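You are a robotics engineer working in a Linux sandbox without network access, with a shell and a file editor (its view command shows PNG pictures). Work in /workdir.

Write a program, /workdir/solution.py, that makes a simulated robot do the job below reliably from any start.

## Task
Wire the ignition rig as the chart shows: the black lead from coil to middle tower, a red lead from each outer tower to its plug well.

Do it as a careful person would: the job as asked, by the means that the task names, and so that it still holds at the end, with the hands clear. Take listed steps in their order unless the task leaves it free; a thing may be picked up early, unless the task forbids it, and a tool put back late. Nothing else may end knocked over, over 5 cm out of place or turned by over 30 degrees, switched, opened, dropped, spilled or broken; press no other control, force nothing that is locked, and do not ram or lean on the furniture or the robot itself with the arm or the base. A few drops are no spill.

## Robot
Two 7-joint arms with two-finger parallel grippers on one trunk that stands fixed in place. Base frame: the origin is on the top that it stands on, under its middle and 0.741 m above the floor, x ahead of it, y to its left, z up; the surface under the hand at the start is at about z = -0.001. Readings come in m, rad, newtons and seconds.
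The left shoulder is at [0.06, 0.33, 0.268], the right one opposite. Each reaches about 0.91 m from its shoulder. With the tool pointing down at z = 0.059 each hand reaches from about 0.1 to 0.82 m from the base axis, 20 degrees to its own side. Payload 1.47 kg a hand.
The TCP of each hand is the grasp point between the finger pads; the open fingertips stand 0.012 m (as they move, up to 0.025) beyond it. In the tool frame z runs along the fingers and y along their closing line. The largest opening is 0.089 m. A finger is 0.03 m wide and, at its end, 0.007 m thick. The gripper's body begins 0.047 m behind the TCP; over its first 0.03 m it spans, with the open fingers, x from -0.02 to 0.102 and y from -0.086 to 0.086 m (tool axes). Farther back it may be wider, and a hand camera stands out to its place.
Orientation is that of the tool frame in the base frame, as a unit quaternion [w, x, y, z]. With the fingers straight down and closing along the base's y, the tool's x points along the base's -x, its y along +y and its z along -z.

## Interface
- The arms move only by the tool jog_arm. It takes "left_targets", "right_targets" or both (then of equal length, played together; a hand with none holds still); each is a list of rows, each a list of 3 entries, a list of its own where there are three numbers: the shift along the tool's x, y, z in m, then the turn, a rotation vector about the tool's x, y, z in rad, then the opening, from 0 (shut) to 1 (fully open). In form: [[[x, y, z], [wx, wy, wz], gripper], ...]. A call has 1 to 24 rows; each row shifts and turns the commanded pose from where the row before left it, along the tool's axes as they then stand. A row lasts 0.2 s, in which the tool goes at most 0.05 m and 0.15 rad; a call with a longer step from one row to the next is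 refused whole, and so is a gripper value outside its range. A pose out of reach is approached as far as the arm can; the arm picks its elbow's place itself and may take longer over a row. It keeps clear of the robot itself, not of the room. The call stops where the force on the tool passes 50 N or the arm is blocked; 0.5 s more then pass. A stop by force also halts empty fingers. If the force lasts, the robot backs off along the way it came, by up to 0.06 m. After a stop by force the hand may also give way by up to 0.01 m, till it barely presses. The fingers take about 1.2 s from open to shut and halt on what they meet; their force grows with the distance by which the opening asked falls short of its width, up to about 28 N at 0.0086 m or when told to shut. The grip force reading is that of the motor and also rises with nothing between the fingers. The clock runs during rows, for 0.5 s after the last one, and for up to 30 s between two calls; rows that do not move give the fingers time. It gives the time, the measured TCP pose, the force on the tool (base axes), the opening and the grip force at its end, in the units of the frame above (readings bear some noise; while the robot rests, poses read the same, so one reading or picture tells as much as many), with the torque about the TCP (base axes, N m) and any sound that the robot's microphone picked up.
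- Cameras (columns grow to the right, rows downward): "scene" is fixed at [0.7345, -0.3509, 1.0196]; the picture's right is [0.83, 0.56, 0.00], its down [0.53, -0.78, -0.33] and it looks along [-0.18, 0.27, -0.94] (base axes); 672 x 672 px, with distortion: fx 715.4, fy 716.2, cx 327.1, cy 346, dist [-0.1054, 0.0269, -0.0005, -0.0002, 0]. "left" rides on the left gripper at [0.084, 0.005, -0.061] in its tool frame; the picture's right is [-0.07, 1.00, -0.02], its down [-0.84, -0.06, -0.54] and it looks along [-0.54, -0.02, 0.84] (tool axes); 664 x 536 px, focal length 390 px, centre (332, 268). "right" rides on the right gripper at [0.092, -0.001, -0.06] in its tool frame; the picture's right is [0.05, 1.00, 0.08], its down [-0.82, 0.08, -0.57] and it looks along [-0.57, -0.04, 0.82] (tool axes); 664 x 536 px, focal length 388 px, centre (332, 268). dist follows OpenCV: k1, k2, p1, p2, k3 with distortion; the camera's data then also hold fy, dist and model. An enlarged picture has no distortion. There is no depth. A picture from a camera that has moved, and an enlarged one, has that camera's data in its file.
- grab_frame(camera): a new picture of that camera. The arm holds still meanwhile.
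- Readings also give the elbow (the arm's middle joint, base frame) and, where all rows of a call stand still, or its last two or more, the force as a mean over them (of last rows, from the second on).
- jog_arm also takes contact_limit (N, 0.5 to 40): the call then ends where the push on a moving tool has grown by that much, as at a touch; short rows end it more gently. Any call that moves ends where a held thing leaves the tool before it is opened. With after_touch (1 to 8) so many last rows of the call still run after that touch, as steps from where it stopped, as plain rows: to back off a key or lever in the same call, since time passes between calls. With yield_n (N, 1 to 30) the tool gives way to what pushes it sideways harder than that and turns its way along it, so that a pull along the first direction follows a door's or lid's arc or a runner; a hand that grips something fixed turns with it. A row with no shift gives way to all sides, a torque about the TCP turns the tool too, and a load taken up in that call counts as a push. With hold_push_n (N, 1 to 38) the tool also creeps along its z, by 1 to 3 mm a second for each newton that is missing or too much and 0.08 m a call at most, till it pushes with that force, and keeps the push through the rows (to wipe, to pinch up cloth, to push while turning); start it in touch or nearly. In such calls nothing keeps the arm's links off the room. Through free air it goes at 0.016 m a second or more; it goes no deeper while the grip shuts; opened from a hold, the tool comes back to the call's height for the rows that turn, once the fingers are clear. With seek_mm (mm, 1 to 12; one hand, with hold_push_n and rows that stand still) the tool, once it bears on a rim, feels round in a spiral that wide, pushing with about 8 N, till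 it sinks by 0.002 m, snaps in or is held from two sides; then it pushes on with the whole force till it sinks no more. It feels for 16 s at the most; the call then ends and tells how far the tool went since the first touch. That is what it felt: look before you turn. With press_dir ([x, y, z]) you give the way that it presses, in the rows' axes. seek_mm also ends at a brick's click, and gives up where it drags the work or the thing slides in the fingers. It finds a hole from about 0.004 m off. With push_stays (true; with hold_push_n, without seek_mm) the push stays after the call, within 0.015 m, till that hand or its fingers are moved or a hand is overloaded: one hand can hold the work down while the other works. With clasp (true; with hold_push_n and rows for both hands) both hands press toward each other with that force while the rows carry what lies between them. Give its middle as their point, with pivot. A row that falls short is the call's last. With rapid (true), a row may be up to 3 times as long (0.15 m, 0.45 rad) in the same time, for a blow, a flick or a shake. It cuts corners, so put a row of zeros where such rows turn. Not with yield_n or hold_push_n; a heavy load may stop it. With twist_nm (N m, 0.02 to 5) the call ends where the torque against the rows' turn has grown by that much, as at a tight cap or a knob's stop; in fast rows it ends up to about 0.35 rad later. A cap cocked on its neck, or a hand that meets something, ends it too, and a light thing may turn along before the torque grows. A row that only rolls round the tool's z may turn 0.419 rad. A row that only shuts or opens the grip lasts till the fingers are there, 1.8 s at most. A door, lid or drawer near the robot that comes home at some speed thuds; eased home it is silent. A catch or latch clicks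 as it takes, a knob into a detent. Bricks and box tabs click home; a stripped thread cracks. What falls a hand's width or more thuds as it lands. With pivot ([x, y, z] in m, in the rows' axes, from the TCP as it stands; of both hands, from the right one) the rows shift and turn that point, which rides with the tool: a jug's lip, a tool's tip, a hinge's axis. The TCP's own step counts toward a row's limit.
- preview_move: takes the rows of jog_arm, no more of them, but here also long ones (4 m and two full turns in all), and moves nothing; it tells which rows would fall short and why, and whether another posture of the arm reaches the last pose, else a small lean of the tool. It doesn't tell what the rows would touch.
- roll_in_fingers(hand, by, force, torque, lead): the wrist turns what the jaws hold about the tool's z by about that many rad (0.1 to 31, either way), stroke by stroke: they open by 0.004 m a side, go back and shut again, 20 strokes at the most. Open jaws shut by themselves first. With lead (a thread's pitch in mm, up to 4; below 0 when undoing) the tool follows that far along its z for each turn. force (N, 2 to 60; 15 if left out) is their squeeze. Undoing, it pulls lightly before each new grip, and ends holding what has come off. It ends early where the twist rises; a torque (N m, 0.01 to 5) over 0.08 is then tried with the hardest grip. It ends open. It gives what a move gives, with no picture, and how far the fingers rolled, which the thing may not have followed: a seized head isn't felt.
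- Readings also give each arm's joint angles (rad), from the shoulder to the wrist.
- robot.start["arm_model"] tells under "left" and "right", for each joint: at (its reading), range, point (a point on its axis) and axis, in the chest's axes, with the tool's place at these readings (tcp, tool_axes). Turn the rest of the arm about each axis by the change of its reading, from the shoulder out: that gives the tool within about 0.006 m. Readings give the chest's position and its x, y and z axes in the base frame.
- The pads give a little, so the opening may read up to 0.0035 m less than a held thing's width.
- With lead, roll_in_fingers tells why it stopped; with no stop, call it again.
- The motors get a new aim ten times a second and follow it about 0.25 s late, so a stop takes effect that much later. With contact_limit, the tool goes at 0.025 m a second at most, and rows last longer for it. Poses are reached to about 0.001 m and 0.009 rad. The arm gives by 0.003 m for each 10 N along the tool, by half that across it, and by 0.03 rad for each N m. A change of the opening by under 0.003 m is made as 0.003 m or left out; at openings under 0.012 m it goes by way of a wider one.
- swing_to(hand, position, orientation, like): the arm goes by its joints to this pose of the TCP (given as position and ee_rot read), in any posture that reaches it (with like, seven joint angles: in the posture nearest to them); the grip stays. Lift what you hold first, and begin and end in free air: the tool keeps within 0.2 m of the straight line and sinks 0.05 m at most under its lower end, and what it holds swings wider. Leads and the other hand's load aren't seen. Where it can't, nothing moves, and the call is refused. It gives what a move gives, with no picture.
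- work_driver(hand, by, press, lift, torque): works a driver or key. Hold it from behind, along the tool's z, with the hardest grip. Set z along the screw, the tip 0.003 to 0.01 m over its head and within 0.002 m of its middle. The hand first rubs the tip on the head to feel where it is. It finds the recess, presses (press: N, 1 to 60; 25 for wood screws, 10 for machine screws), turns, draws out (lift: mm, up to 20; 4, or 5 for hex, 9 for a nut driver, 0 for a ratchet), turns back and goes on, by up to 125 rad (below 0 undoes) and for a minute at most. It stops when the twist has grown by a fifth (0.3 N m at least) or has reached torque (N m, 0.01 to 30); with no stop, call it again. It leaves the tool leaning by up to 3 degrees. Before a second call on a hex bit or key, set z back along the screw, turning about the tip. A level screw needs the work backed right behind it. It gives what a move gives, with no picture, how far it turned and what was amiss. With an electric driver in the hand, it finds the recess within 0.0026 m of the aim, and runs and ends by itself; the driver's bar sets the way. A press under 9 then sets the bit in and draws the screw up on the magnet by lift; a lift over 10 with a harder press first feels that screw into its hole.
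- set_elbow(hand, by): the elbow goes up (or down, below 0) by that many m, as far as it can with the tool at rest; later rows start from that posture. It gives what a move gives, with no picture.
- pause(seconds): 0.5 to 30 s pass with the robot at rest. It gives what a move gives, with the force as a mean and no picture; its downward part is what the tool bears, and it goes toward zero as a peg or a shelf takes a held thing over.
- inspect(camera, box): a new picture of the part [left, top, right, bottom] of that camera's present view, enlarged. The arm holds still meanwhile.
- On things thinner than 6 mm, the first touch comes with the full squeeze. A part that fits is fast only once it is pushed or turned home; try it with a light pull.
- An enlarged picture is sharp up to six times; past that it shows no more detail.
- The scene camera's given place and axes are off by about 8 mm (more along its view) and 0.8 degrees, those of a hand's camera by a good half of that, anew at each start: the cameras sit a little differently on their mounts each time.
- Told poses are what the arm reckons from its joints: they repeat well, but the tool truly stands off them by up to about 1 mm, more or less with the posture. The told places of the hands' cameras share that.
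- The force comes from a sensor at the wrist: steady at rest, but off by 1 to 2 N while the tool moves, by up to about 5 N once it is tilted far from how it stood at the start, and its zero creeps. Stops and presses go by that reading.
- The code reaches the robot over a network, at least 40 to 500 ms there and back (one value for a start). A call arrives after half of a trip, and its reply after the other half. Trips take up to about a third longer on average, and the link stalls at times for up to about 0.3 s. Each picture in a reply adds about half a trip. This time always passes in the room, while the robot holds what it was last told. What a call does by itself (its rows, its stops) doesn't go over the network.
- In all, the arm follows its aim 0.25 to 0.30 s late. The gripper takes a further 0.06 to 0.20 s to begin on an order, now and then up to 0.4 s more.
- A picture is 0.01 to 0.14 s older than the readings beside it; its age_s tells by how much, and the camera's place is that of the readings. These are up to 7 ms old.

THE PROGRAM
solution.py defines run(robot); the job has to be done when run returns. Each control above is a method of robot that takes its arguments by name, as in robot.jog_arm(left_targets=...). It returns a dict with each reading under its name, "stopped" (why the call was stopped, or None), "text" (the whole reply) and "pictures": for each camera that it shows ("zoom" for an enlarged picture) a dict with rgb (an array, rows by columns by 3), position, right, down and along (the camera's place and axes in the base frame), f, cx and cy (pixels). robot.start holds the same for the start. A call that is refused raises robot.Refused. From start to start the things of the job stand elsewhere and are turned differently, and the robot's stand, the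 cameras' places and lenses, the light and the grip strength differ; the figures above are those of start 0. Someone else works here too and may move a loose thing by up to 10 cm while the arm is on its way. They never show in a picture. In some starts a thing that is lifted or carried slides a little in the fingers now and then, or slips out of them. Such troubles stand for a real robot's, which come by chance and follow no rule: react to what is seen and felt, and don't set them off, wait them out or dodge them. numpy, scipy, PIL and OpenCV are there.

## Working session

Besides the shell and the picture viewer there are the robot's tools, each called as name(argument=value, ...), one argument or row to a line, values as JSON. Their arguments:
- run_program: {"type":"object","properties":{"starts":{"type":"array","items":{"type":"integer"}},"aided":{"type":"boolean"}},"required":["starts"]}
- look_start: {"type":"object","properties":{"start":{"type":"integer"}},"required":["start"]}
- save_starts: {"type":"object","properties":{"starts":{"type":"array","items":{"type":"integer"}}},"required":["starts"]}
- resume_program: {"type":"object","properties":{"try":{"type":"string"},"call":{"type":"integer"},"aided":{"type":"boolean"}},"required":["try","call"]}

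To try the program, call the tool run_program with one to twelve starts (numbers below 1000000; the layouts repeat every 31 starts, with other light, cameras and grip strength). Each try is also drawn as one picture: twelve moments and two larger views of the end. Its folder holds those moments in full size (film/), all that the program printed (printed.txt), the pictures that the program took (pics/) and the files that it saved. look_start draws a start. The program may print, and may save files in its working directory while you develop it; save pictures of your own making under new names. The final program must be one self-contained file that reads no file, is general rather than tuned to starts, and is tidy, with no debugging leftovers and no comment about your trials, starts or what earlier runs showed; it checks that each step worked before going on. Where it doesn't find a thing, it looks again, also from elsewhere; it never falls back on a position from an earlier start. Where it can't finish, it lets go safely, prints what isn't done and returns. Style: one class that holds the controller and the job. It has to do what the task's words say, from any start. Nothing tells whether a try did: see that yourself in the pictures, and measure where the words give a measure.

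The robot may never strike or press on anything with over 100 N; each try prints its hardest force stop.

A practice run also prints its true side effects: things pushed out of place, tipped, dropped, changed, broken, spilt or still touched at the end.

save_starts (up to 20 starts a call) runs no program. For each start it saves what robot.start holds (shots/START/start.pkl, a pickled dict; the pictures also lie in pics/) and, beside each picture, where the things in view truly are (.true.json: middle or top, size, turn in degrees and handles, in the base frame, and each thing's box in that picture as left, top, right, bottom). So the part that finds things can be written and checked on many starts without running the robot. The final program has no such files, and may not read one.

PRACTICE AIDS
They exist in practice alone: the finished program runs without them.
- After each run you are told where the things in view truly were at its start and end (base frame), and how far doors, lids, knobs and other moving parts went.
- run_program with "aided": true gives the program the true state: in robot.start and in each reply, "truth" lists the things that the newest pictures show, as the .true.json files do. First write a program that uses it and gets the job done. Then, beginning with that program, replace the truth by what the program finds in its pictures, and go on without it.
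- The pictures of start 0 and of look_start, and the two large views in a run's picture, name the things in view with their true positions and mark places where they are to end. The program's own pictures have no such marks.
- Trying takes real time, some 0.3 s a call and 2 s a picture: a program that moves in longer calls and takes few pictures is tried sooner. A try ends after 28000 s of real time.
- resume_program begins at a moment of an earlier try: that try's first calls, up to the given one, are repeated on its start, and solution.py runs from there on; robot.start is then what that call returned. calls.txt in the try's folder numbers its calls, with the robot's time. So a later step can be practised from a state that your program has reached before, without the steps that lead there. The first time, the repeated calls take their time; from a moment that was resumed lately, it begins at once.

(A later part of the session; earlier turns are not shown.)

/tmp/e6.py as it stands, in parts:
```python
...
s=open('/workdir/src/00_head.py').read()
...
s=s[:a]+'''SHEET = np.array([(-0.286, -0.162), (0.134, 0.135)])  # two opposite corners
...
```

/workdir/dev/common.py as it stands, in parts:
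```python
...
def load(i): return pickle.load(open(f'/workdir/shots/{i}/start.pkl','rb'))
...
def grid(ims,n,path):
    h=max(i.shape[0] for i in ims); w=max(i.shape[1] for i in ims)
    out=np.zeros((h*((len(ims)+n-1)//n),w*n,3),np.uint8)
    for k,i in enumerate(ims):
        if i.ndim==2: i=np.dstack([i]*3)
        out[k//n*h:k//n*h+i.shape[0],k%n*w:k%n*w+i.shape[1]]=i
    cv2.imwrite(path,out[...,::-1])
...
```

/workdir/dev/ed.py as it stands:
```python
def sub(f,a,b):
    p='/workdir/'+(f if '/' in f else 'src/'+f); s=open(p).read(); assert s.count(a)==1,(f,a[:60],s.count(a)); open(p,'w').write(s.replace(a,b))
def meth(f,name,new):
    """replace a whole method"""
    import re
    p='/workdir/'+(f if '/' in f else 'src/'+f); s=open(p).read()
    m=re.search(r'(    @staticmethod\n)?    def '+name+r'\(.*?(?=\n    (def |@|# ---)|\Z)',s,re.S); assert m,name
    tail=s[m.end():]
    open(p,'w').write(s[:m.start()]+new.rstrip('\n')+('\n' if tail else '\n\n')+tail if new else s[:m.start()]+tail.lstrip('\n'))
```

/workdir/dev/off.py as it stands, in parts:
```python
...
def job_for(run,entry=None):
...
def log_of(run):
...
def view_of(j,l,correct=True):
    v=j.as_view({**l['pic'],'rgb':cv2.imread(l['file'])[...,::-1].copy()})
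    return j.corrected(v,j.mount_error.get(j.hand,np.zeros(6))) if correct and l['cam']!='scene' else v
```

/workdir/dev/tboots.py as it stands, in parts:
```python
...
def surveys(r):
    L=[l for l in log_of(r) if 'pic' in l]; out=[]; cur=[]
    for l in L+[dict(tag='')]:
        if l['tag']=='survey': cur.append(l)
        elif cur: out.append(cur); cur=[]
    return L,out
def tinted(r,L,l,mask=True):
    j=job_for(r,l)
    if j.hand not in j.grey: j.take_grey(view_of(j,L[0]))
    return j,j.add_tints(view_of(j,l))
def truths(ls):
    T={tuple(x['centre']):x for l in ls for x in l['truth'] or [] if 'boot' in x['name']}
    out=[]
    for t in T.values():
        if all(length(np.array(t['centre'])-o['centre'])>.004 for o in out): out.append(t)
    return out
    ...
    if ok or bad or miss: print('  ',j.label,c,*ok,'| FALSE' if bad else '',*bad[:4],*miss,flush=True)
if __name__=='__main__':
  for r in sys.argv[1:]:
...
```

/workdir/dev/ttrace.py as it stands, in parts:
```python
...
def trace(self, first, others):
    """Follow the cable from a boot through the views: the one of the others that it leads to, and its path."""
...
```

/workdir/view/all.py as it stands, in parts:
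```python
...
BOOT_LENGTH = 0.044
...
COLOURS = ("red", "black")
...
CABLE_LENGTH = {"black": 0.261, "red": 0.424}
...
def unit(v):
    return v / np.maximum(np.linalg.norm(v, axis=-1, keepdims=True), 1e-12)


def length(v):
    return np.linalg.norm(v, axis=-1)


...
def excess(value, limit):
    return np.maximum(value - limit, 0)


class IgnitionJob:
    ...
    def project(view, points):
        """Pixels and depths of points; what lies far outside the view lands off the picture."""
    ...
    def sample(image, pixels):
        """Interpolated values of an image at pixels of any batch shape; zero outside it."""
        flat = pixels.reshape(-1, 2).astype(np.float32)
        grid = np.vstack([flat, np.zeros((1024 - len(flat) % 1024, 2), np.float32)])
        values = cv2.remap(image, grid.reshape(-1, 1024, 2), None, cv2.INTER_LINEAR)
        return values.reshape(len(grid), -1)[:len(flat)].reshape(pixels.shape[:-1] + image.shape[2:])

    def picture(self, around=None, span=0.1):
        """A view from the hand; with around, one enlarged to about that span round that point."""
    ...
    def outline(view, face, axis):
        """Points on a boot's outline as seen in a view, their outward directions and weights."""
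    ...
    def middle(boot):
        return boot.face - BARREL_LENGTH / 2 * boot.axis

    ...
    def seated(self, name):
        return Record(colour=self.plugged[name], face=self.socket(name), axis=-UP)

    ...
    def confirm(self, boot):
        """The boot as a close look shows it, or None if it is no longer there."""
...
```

```bash
cd /workdir/dev && export OMP_NUM_THREADS=1 && cat > vtrace.py <<'E'
from ttrace import *
ims=[]
for a in sys.argv[1:]:
    r,c=a.split(':'); L,SS=surveys(r); C=pickle.load(open(f'/workdir/runs/{r}/boots.pkl','rb'))
    ls=[s for s in SS if s[0]['call']==int(c)][0]
    js,vs=zip(*[tinted(r,L,l) for l in ls[:4]]); j=js[-1]; j.views=list(vs); P=list(j.plugged)
    f=trace(j,j.seated(P[-1]),C[int(c)])[0]
    for v in vs:
        im=v.rgb.copy()
        for p in j.project(v,f[5])[0]: cv2.circle(im,tuple(np.int32(p)),2,(0,255,0),-1)
        ims.append(cv2.resize(im,None,fx=.72,fy=.72,interpolation=cv2.INTER_AREA))
common.grid(ims,4,'/workdir/view/m.png')
E
python vtrace.py 014_start0:253 016_start6:219 016_start5:341 014_start1:285
```

```text
(no output)
```

View /workdir/view/m.png

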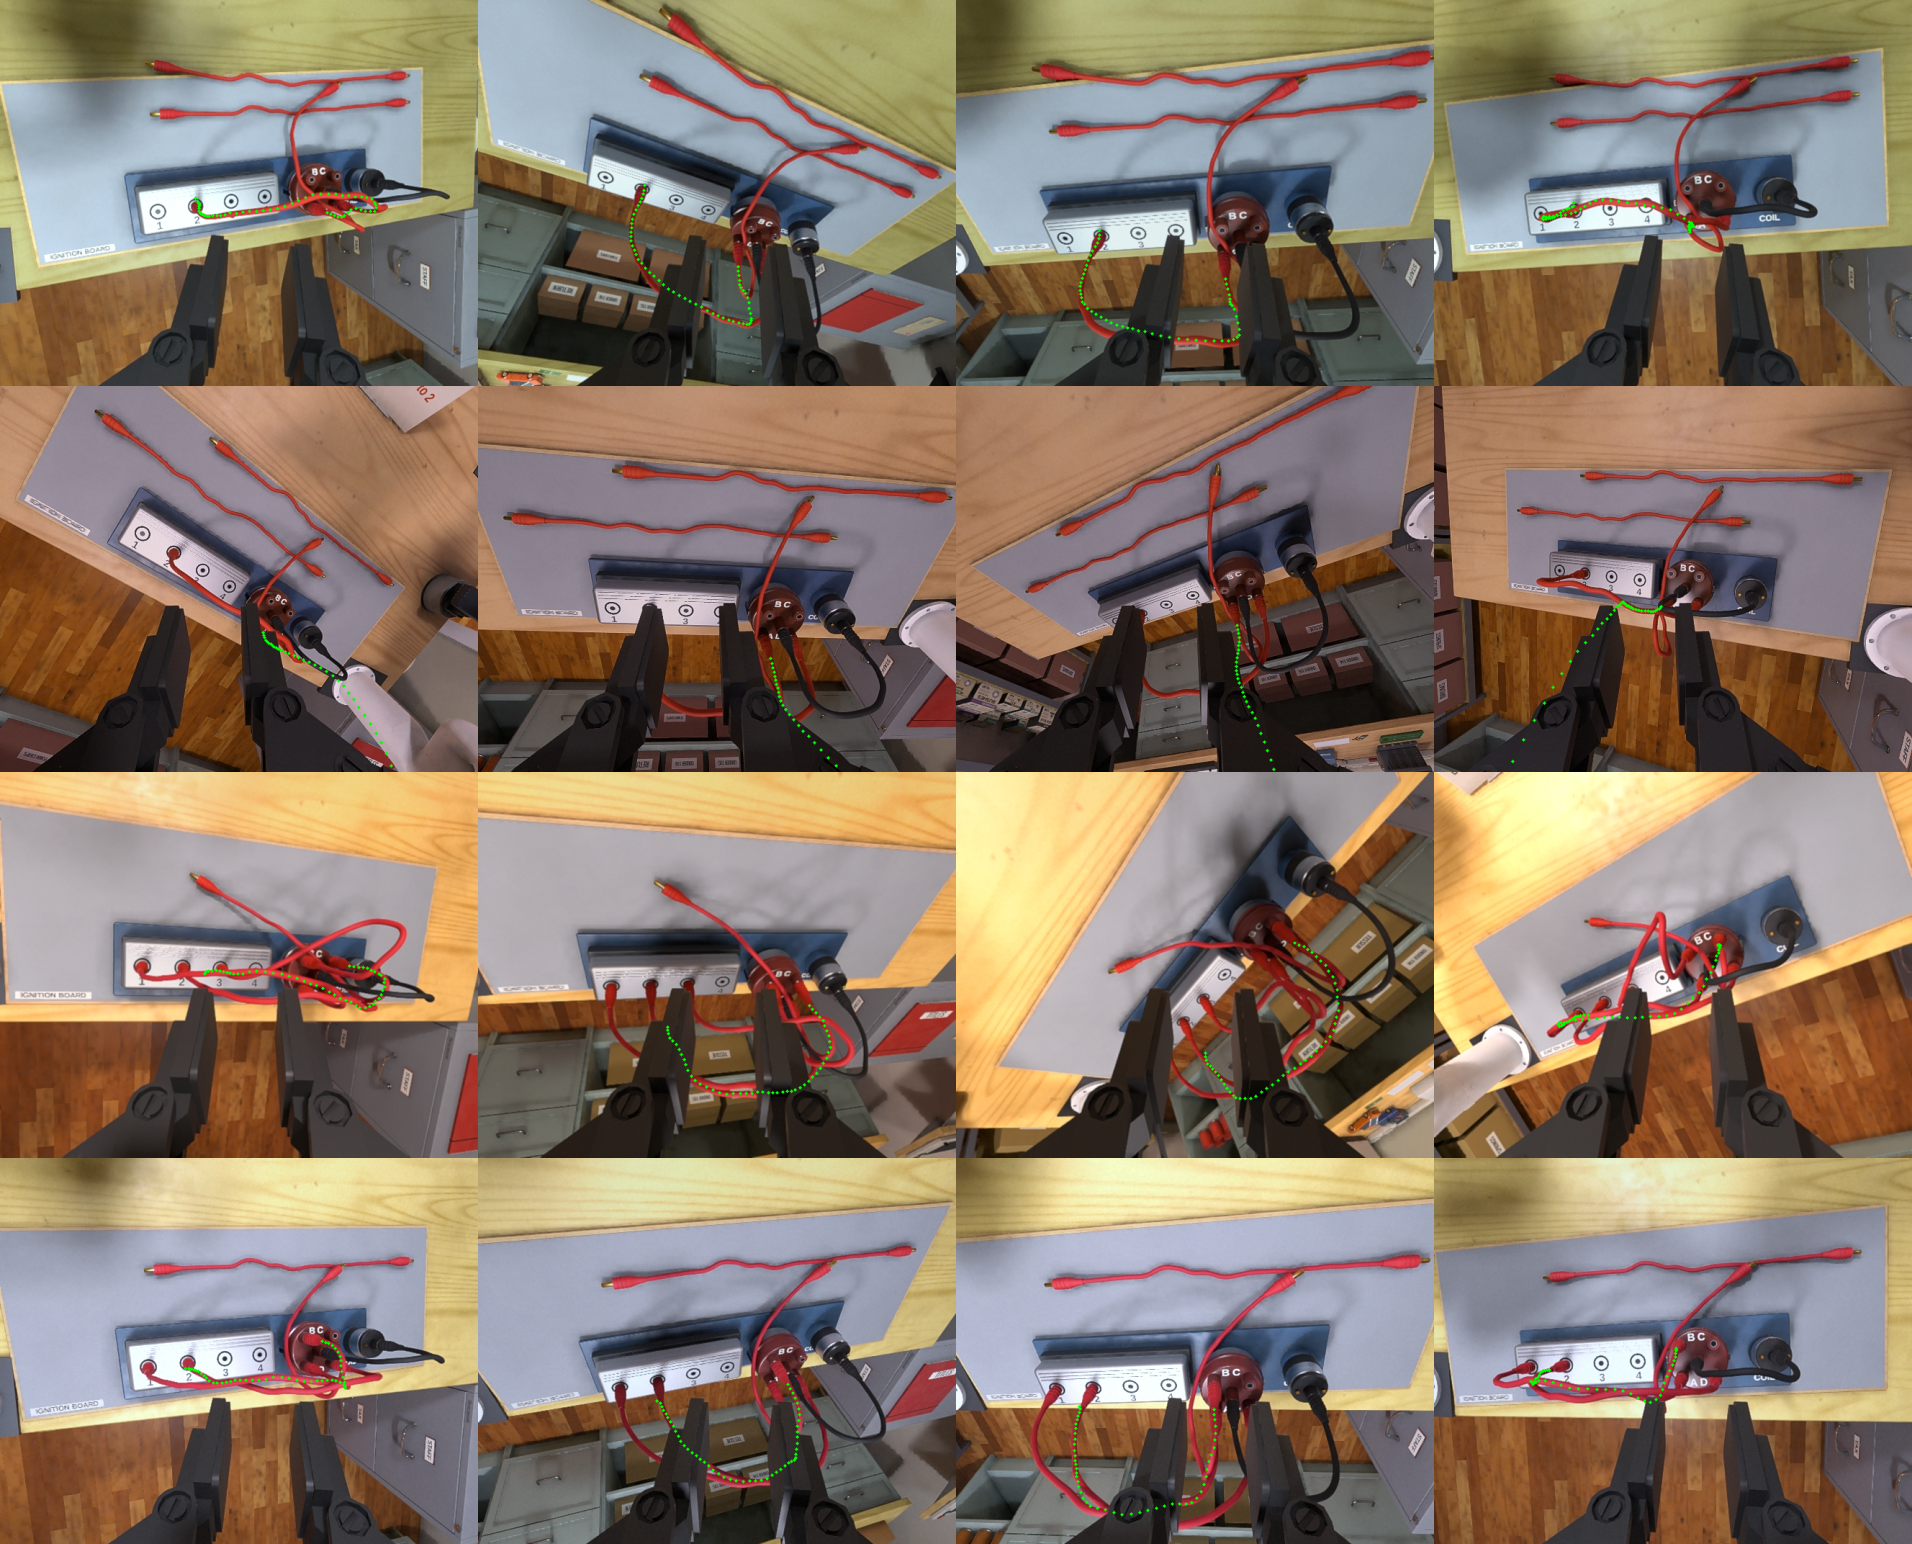

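```bash
cd /workdir/dev && export OMP_NUM_THREADS=1 && cat > ttrace.py <<'E'
from tboots import *
import time
def trace(self, first, last):
    """Follow the cable from one boot to another through the views: how well it shows, and its path."""
    start, goal = (boot.face - BOOT_LENGTH * boot.axis for boot in (first, last))
    step = CABLE_LENGTH[first.colour] / 52
    maps = []
    for view in self.views:
        tint = np.minimum(view.tints[..., COLOURS.index(first.colour)], 0.9)
        wide = cv2.morphologyEx(tint, cv2.MORPH_OPEN, np.ones((21, 21)))
        maps.append((cv2.GaussianBlur(tint, (0, 0), 1.5) - 0.35 * wide - 0.6) * view.tints[..., 3])
    paths, ways, scores = start[None, None], -first.axis[None], np.zeros(1)
    for left in step * np.arange(52)[::-1]:
        parents = np.repeat(np.arange(len(paths)), 3000 // len(paths))
        bends = np.cross(self.random.normal(0, 0.17, (len(parents), 3)), ways[parents])
        ways = unit(ways[parents] + bends)
        points = paths[parents, -1] + step * ways
        seen = np.mean([self.sample(image, self.project(view, points)[0]) for view, image in zip(self.views, maps)], 0)
        scores = scores[parents] + seen - BEND * length(bends) ** 2
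        straight = min(0.3 * left, 0.03)
        astray = excess(length(goal - straight * (last.axis + ways) - points), left - 2 * straight + 0.004) / 0.004
        order = np.argsort(astray - scores)
        kept = order[np.sort(np.unique(np.round(points[order] / 0.003) @ [1, 1e3, 1e6], return_index=True)[1])[:300]]
        paths, ways, scores = np.hstack([paths[parents[kept]], points[kept, None]]), ways[kept], scores[kept]
    return scores[0] - astray[kept[0]], paths[0]
BEND=.8
if __name__=='__main__':
  for r in sys.argv[1:]:
    L,SS=surveys(r); C=pickle.load(open(f'/workdir/runs/{r}/boots.pkl','rb')); o1=[];o2=[]; t0=time.time(); n=0
    for ls in SS:
        js,vs=zip(*[tinted(r,L,l) for l in ls[:4]]); j=js[-1]; j.views=list(vs); P=list(j.plugged)
        if len(P)%2:
            T=truths(ls[:4])
            F=sorted([(trace(j,b,j.seated(P[-1]))[0],min(length(t['centre']-j.middle(b)) for t in T)*1e3,2*b.body+b.pin) for b in C[ls[0]['call']]],reverse=True); n+=len(F)
            if not F: o1.append('none'); continue
            f=F[0]
            o1.append('%s%.0f(%.0f)'%(P[-1][0],f[0],F[1][0] if F[1:] else -99)+('' if f[1]<4 and f[0]>3 else '!!%d e%.0f q%.1f'%(ls[0]['call'],f[1],f[2])))
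        elif P:
            o2.append('%s%.0f'%(P[-2][0],trace(j,j.seated(P[-1]),j.seated(P[-2]))[0]))
    print(r[-7:],*o1,'|',*o2,'%.2fs'%((time.time()-t0)/n),flush=True)
E
(python ttrace.py 014_start{0,1,2,3,9,12} 016_start{5,6,7} > ../view/t1.txt & python ttrace.py 016_start{8,10,11,13,14,17,19,20,21} > ../view/t2.txt; wait; cat ../view/t1.txt ../view/t2.txt)
```

```text
_start0 m10(-3) m6(-1) D8(-11) A4(2)!!253 e59 q0.8 B9(1) C10(1) | m6 D8 A-4 B2 B6 0.10s
_start1 m10(-4) D10(4) A10(3) B8(3) C8(3) | m8 D8 A9 B2 0.10s
_start2 c7(-10) D8(-9) A3(1)!!235 e1 q2.1 B6(0) C7(1) | c7 D5 A4 B5 0.11s
_start3 m9(-5) D9(-7) A4(3) B11(1) C9(4) | m7 D6 A3 B8 0.10s
_start9 c9(-6) D10(-13) A11(-3) A12(0) B10(-5) C12(-0) | c7 c8 D10 A11 B10 0.10s
start12 m6(-2) D6(-10) A10(-6) B6(-3) C8(3) | m6 D4 A4 B6 0.10s
_start5 m8(-2) D10(-9) A11(-1) B9(0) C5(1) | m6 D5 A7 B3 C-0 0.10s
_start6 m7(-0) D7(-11) A2(1)!!219 e2 q2.3 B6(-0) C6(0) | m6 D3 A2 B5 C5 0.10s
_start7 m6(-11) D8(-9) A7(-6) B8(-1) B9(-1) C7(3) | m4 D6 A5 B5 C1 0.09s
_start8 m6(-6) D8(-12) A6(-1)!!228 e13 q1.1 B8(-3) C8(-5) | m4 D3 D3 A4 B6 C-5 0.13s
start10 m9(-6) D9(-7) A3(3) A4(4) B9(-2) C9(4) | m5 D8 A6 B7 C7 0.10s
start11 m7(-2) D9(-0) A4(-1) B3(0) | m7 D7 A-2 0.10s
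start13 m8(-90) D10(2) A10(1) A10(-3) A10(-2) A10(-2) A10(-2) A10(-0) | m6 D7 0.09s
start14 m8(-90) D9(-8) A11(-2) | m7 D8 0.11s
start17 m5(-7) D5(-1) A9(0)!!205 e4 q1.4 B9(6) C10(3) | m7 D7 A7 B6 C7 0.11s
start19 m8(-52) D10(-7) A5(-3) B7(2) C8(0) | m6 D6 A-0 B3 C7 0.11s
start20 m6(-3) D6(-10) A6(-1) B6(-2) C6(-1) | m3 D5 D4 A5 B5 C5 0.11s
start21 m8(-4) D9(-11) A9(-5) B9(-1) C6(4) | m5 D5 A7 B6 C5 0.10s
```

```bash
cd /workdir/dev && export OMP_NUM_THREADS=1 && python - <<'E'
from ed import *
sub('dev/ttrace.py','''        tint = np.minimum(view.tints[..., COLOURS.index(first.colour)], 0.9)
        wide = cv2.morphologyEx(tint, cv2.MORPH_OPEN, np.ones((21, 21)))
        maps.append((cv2.GaussianBlur(tint, (0, 0), 1.5) - 0.35 * wide - 0.6) * view.tints[..., 3])
''','''        tint = cv2.GaussianBlur(np.minimum(view.tints[..., COLOURS.index(first.colour)], 1), (0, 0), 1.5)
        maps.append(np.where(view.tints[..., 3], np.maximum(tint - 1, -0.6), -HID))
''')
sub('dev/ttrace.py',"seen = np.mean(","seen = 3*np.mean(")
sub('dev/ttrace.py',"self.sample(image, self.project(view, points)[0])","self.sample(image+HID, self.project(view, points)[0])")
sub('dev/ttrace.py',"BEND=.8","BEND=2;HID=.2")
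E
(python ttrace.py 014_start{0,1,2,3,9,12} 016_start{5,6,7} > ../view/t1.txt & python ttrace.py 016_start{8,10,11,13,14,17,19,20,21} > ../view/t2.txt; wait; cat ../view/t1.txt ../view/t2.txt)
```

```text
_start0 m19(-10) m10(3) D9(-24) A2(-0)!!253 e59 q0.8 B13(-2) C15(2) | m12 D13 A2 B12 B5 0.11s
_start1 m17(-10) D18(5) A20(3) B14(5) C16(5) | m16 D15 A15 B10 0.11s
_start2 c13(-20) D8(-15) A-3(-4)!!235 e1 q2.1 B4(-12) C11(-3) | c15 D5 A3 B4 0.12s
_start3 m11(-20) D16(-16) A2(-2)!!232 e1 q2.0 B18(-4) C15(6) | m14 D9 A-4 B15 0.11s
_start9 c23(-15) D17(-25) A18(-6) A17(-10) B17(-12) C21(-3) | c15 c15 D15 A16 B18 0.11s
start12 m3(-7) D-0(-21)!!187 e2 q2.4 A9(-9) B5(-5) C6(-6) | m10 D-1 A3 B2 0.12s
_start5 m14(-5) D19(-15) A19(-5) B18(-2) C9(4) | m14 D7 A12 B9 C3 0.11s
_start6 m6(-1) D-1(-36)!!130 e2 q2.0 A-8(-10)!!219 e2 q2.3 B-0(-6)!!288 e1 q1.9 C-1(-6)!!390 e3 q1.8 | m12 D-1 A-6 B-4 C-1 0.11s
_start7 m11(-26) D12(-21) A13(-8) B14(-3) B15(-3) C12(5) | m8 D8 A10 B6 C-1 0.10s
_start8 m11(-21) D10(-23) A4(-2)!!228 e13 q1.1 B11(-9) C10(-7) | m10 D1 D1 A7 B2 C-3 0.12s
start10 m9(-20) D17(-14) A9(3) A3(1) B20(-8) C21(5) | m11 D15 A15 B16 C16 0.11s
start11 m18(4) D13(-3) A-4(-10)!!216 e1 q2.0 B0(-7)!!289 e1 q2.4 | m18 D5 A-7 0.11s
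start13 m14(-105) D16(-3) A15(-2) A16(-9) A15(-5) A16(-6) A16(-5) A15(-0) | m13 D9 0.10s
start14 m9(-115) D14(-18) A21(-5) | m14 D14 0.12s
start17 m13(-17) D9(-4) A16(-3)!!205 e4 q1.4 B16(9) C20(5) | m11 D11 A13 B11 C17 0.12s
start19 m14(-76) D19(-18) A9(-3) B12(2) C15(13) | m13 D9 A11 B14 C16 0.12s
start20 m6(-12) D5(-12) A4(-10) B2(-5)!!315 e1 q1.9 C5(-3) | m9 D2 D1 A1 B4 C5 0.12s
start21 m5(-10) D7(-31) A10(-15) B7(-3) C5(1) | m12 D0 A5 B6 C3 0.11s
```

```bash
cd /workdir/dev && export OMP_NUM_THREADS=1 && cat > vtrace.py <<'E'
from ttrace import *
ims=[]
for a in sys.argv[1:]:
    r,c=a.split(':'); L,SS=surveys(r); C=pickle.load(open(f'/workdir/runs/{r}/boots.pkl','rb'))
    ls=[s for s in SS if s[0]['call']==int(c)][0]
    js,vs=zip(*[tinted(r,L,l) for l in ls[:4]]); j=js[-1]; j.views=list(vs); P=list(j.plugged)
    F=sorted([trace(j,b,j.seated(P[-1])) for b in C[int(c)] if 2*b.body+b.pin>1.3],key=lambda f:-f[0])[:2]
    for f in F: print(a,round(f[0],1),[np.percentile(j.sample(v.tints[...,0],j.project(v,f[1])[0]),[25,50,75]).round(2).tolist() for v in vs])
    for v in vs:
        im=cv2.cvtColor(np.uint8(np.clip(v.tints[...,0]*200+20*(1-v.tints[...,3]),0,255)),cv2.COLOR_GRAY2RGB)
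        for f,col in zip(F,[(0,255,0),(255,0,0)]):
            for p in j.project(v,f[1])[0]: cv2.circle(im,tuple(np.int32(p)),2,col,-1)
        ims.append(cv2.resize(im,None,fx=.72,fy=.72,interpolation=cv2.INTER_AREA))
common.grid(ims,4,'/workdir/view/m.png')
E
python vtrace.py 014_start0:253 016_start6:219 016_start10:226
```

```text
014_start0:253 -0.3 [[1.0, 1.03, 1.06], [0.87, 0.98, 1.03], [0.1, 1.0, 1.03], [1.02, 1.05, 1.08]]
014_start0:253 -10.4 [[0.86, 0.96, 1.01], [0.9, 0.99, 1.03], [0.92, 0.96, 1.02], [0.88, 0.93, 1.01]]
016_start6:219 -8.3 [[0.01, 0.05, 0.85], [0.01, 0.62, 0.83], [0.47, 0.77, 0.84], [0.77, 0.83, 0.87]]
016_start6:219 -13.3 [[0.04, 0.46, 0.82], [0.0, 0.51, 0.84], [0.72, 0.79, 0.82], [0.77, 0.82, 0.85]]
016_start10:226 3.0 [[1.24, 1.31, 1.43], [1.22, 1.25, 1.36], [0.58, 1.18, 1.23], [0.55, 1.24, 1.34]]
016_start10:226 1.2 [[1.18, 1.25, 1.35], [1.2, 1.25, 1.33], [1.01, 1.2, 1.25], [0.94, 1.14, 1.3]]
```

View /workdir/view/m.png

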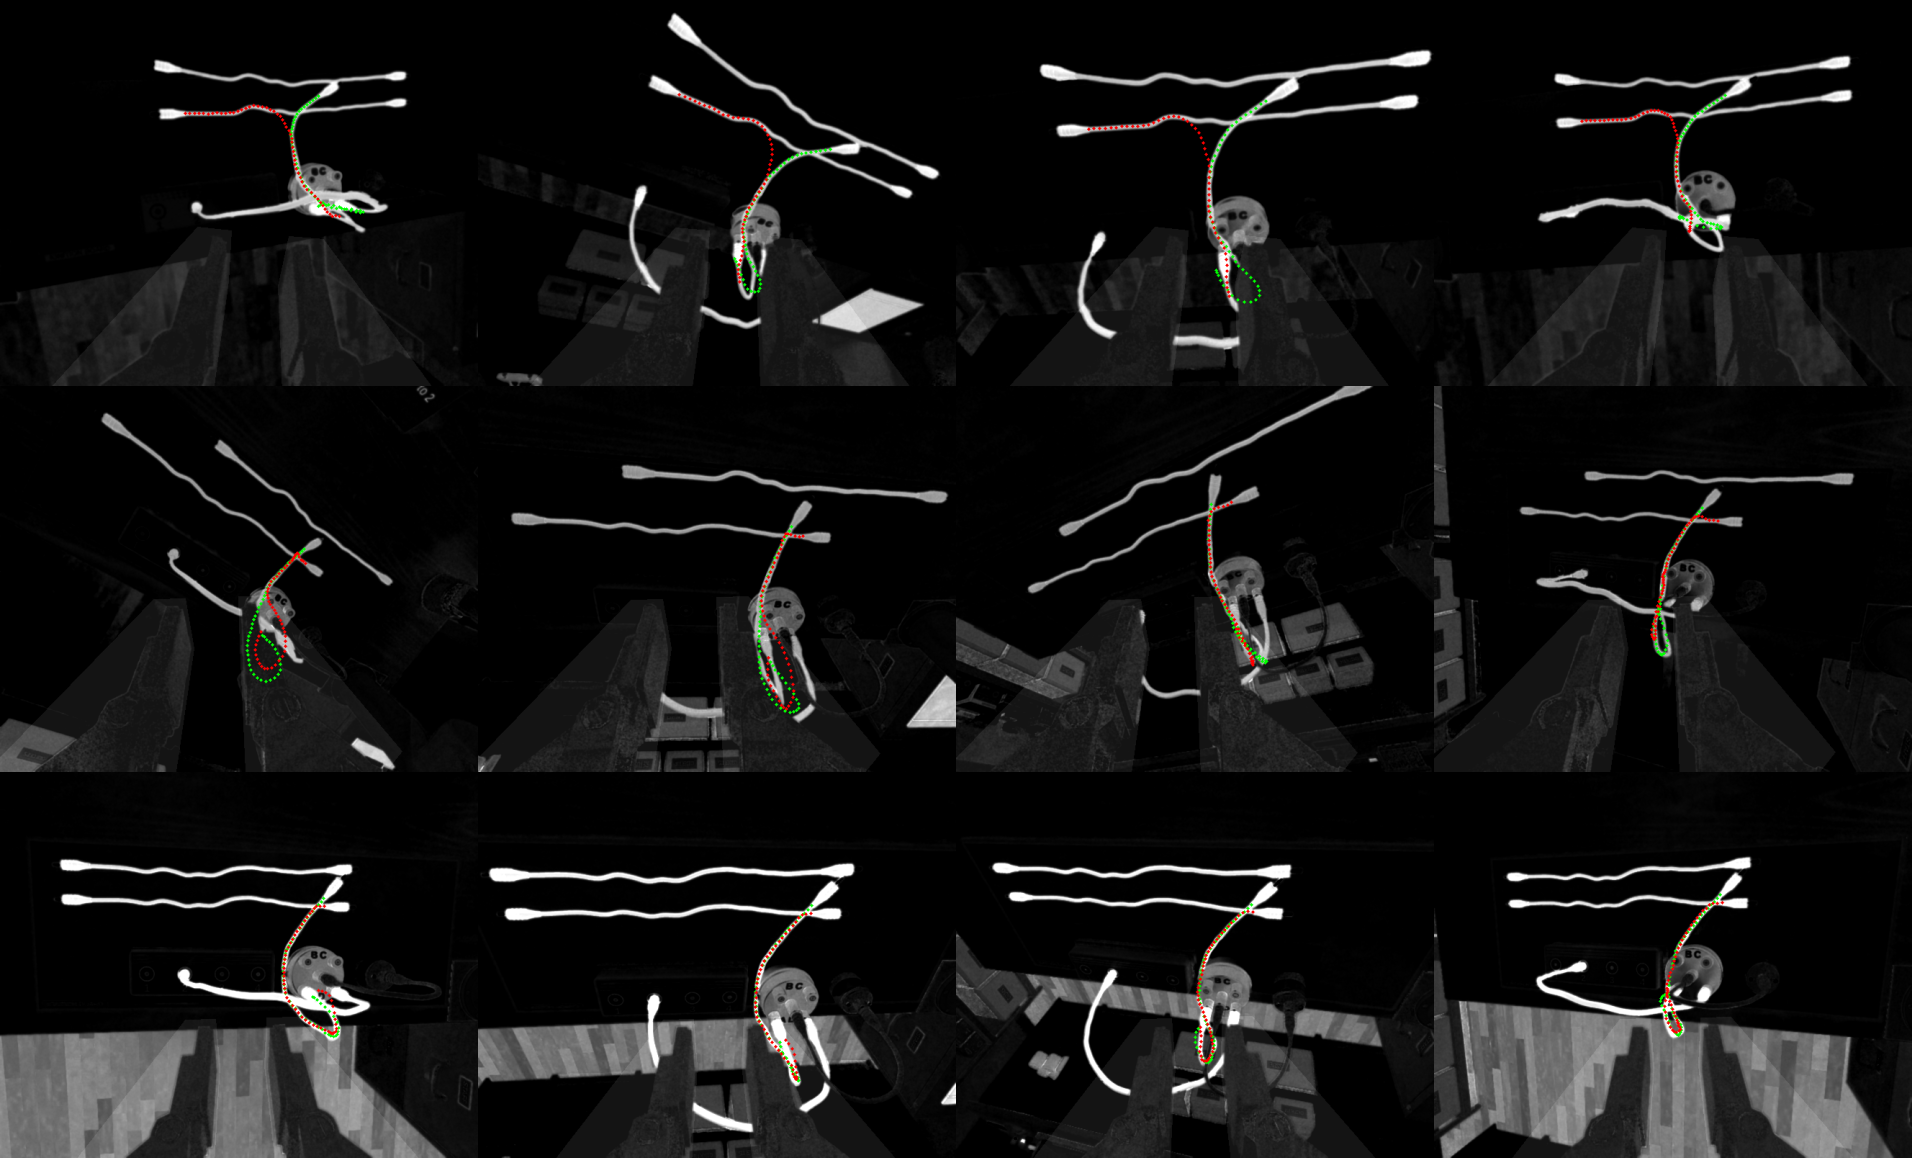

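```bash
cd /workdir/dev && export OMP_NUM_THREADS=1 && cat > tconf.py <<'E'
from tboots import *
def confirms(r):
    L=log_of(r); P=[l for l in L if 'pic' in l]; sv=[]; prev=''
    for k,l in enumerate(L):
        if l.get('tag')=='survey': sv=(sv if prev=='survey' else [])+[l]
        if 'pic' in l: prev=l['tag']
        if l.get('kind')=='confirm':
            c=L[k+1]; j=job_for(r,c); j.sv=sv; j.picture=lambda *a,c=c,j=j: view_of(j,c)
            T=truths([c]) or truths(sv); t=min(T,key=lambda t:length(t['centre']-j.middle(l['boot'])))
            def load(j=j,sv=sv): j.views=[tinted(r,P,s)[1] for s in sv[-12:]]
            yield j,l['boot'],t,c,load
tilt=lambda b:np.degrees(np.arccos(-b.axis[2]))
if __name__=='__main__':
  E=[]
  for r in sys.argv[1:]:
    for j,b,t,c,load in confirms(r):
        if not b.tied: continue
        load(); n=j.confirm(b); e0=length(j.middle(b)-t['centre'])*1e3
        e=n and length(j.middle(n)-t['centre'])*1e3
        if n: E.append([e0,tilt(b)-t['tilt'],e,tilt(n)-t['tilt']])
        if not n or e>2 or abs(tilt(n)-t['tilt'])>5 or e0>3: print(r,c['call'],'true tilt',t['tilt'],'survey %.1f t%.0f %.2f/%.2f'%(e0,tilt(b),b.body,b.pin),'->',n and '%.1f t%.0f %.2f/%.2f'%(e,tilt(n),n.body,n.pin),flush=True)
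  print(len(E),np.median(np.abs(E),0),np.percentile(np.abs(E),90,axis=0))
E
cat > two.sh <<'E'
#!/bin/bash
export OMP_NUM_THREADS=1; cd /workdir/dev
python $1 014_start{0,1,2,3,9,12} 016_start{5,6,7} > ../view/t1.txt 2>&1 & python $1 016_start{8,10,11,13,14,17,19,20,21} > ../view/t2.txt 2>&1; wait; cat ../view/t1.txt ../view/t2.txt
E
chmod +x two.sh; ./two.sh tconf.py
```

```text
014_start0 72 true tilt 44 survey 69.8 t47 0.86/0.81 -> None
014_start2 319 true tilt 33 survey 3.4 t31 0.74/0.53 -> 1.2 t33 0.76/0.63
47 [1.184 0.372 0.983 0.448] [1.969 1.331 1.713 1.259]
016_start13 391 true tilt 58 survey 9.5 t51 0.61/0.57 -> None
016_start13 411 true tilt 58 survey 9.4 t52 0.60/0.59 -> None
016_start17 145 true tilt 30 survey 2.7 t29 0.75/0.80 -> 2.8 t30 0.78/0.85
016_start19 159 true tilt 33 survey 2.3 t31 0.79/0.63 -> 2.2 t33 0.74/0.60
016_start20 399 true tilt 32 survey 1.5 t30 0.71/0.51 -> 2.1 t30 0.74/0.60
42 [1.189 0.671 0.934 0.397] [1.918 2.063 1.8   2.352]
```

```bash
cd /workdir/dev && export OMP_NUM_THREADS=1 && python - <<'E'
from tconf import *
ims=[]
for r,call in [('016_start13',391),('016_start7',413),('016_start10',210)]:
  for j,b,t,c,load in confirms(r):
    if abs(c['call']-call)>2: continue
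    load(); n=j.confirm(b)
    for v in j.views[-4:]+[j.picture()]:
        p,d=j.project(v,j.middle(b)); s=380/(0.09*v.focal[0]/d); M=np.array([[s,0,190-s*p[0]],[0,s,190-s*p[1]]])
        im=cv2.warpAffine(v.rgb,M,(380,380),flags=cv2.INTER_CUBIC)
        for q in j.project(v,j.outline(v,b.face,b.axis)[0])[0]: cv2.circle(im,tuple(np.int32(M@[*q,1])),1,(0,255,0),-1)
        ims.append(im)
common.grid(ims,5,'/workdir/view/m.png')
E
```

```text
(no output)
```

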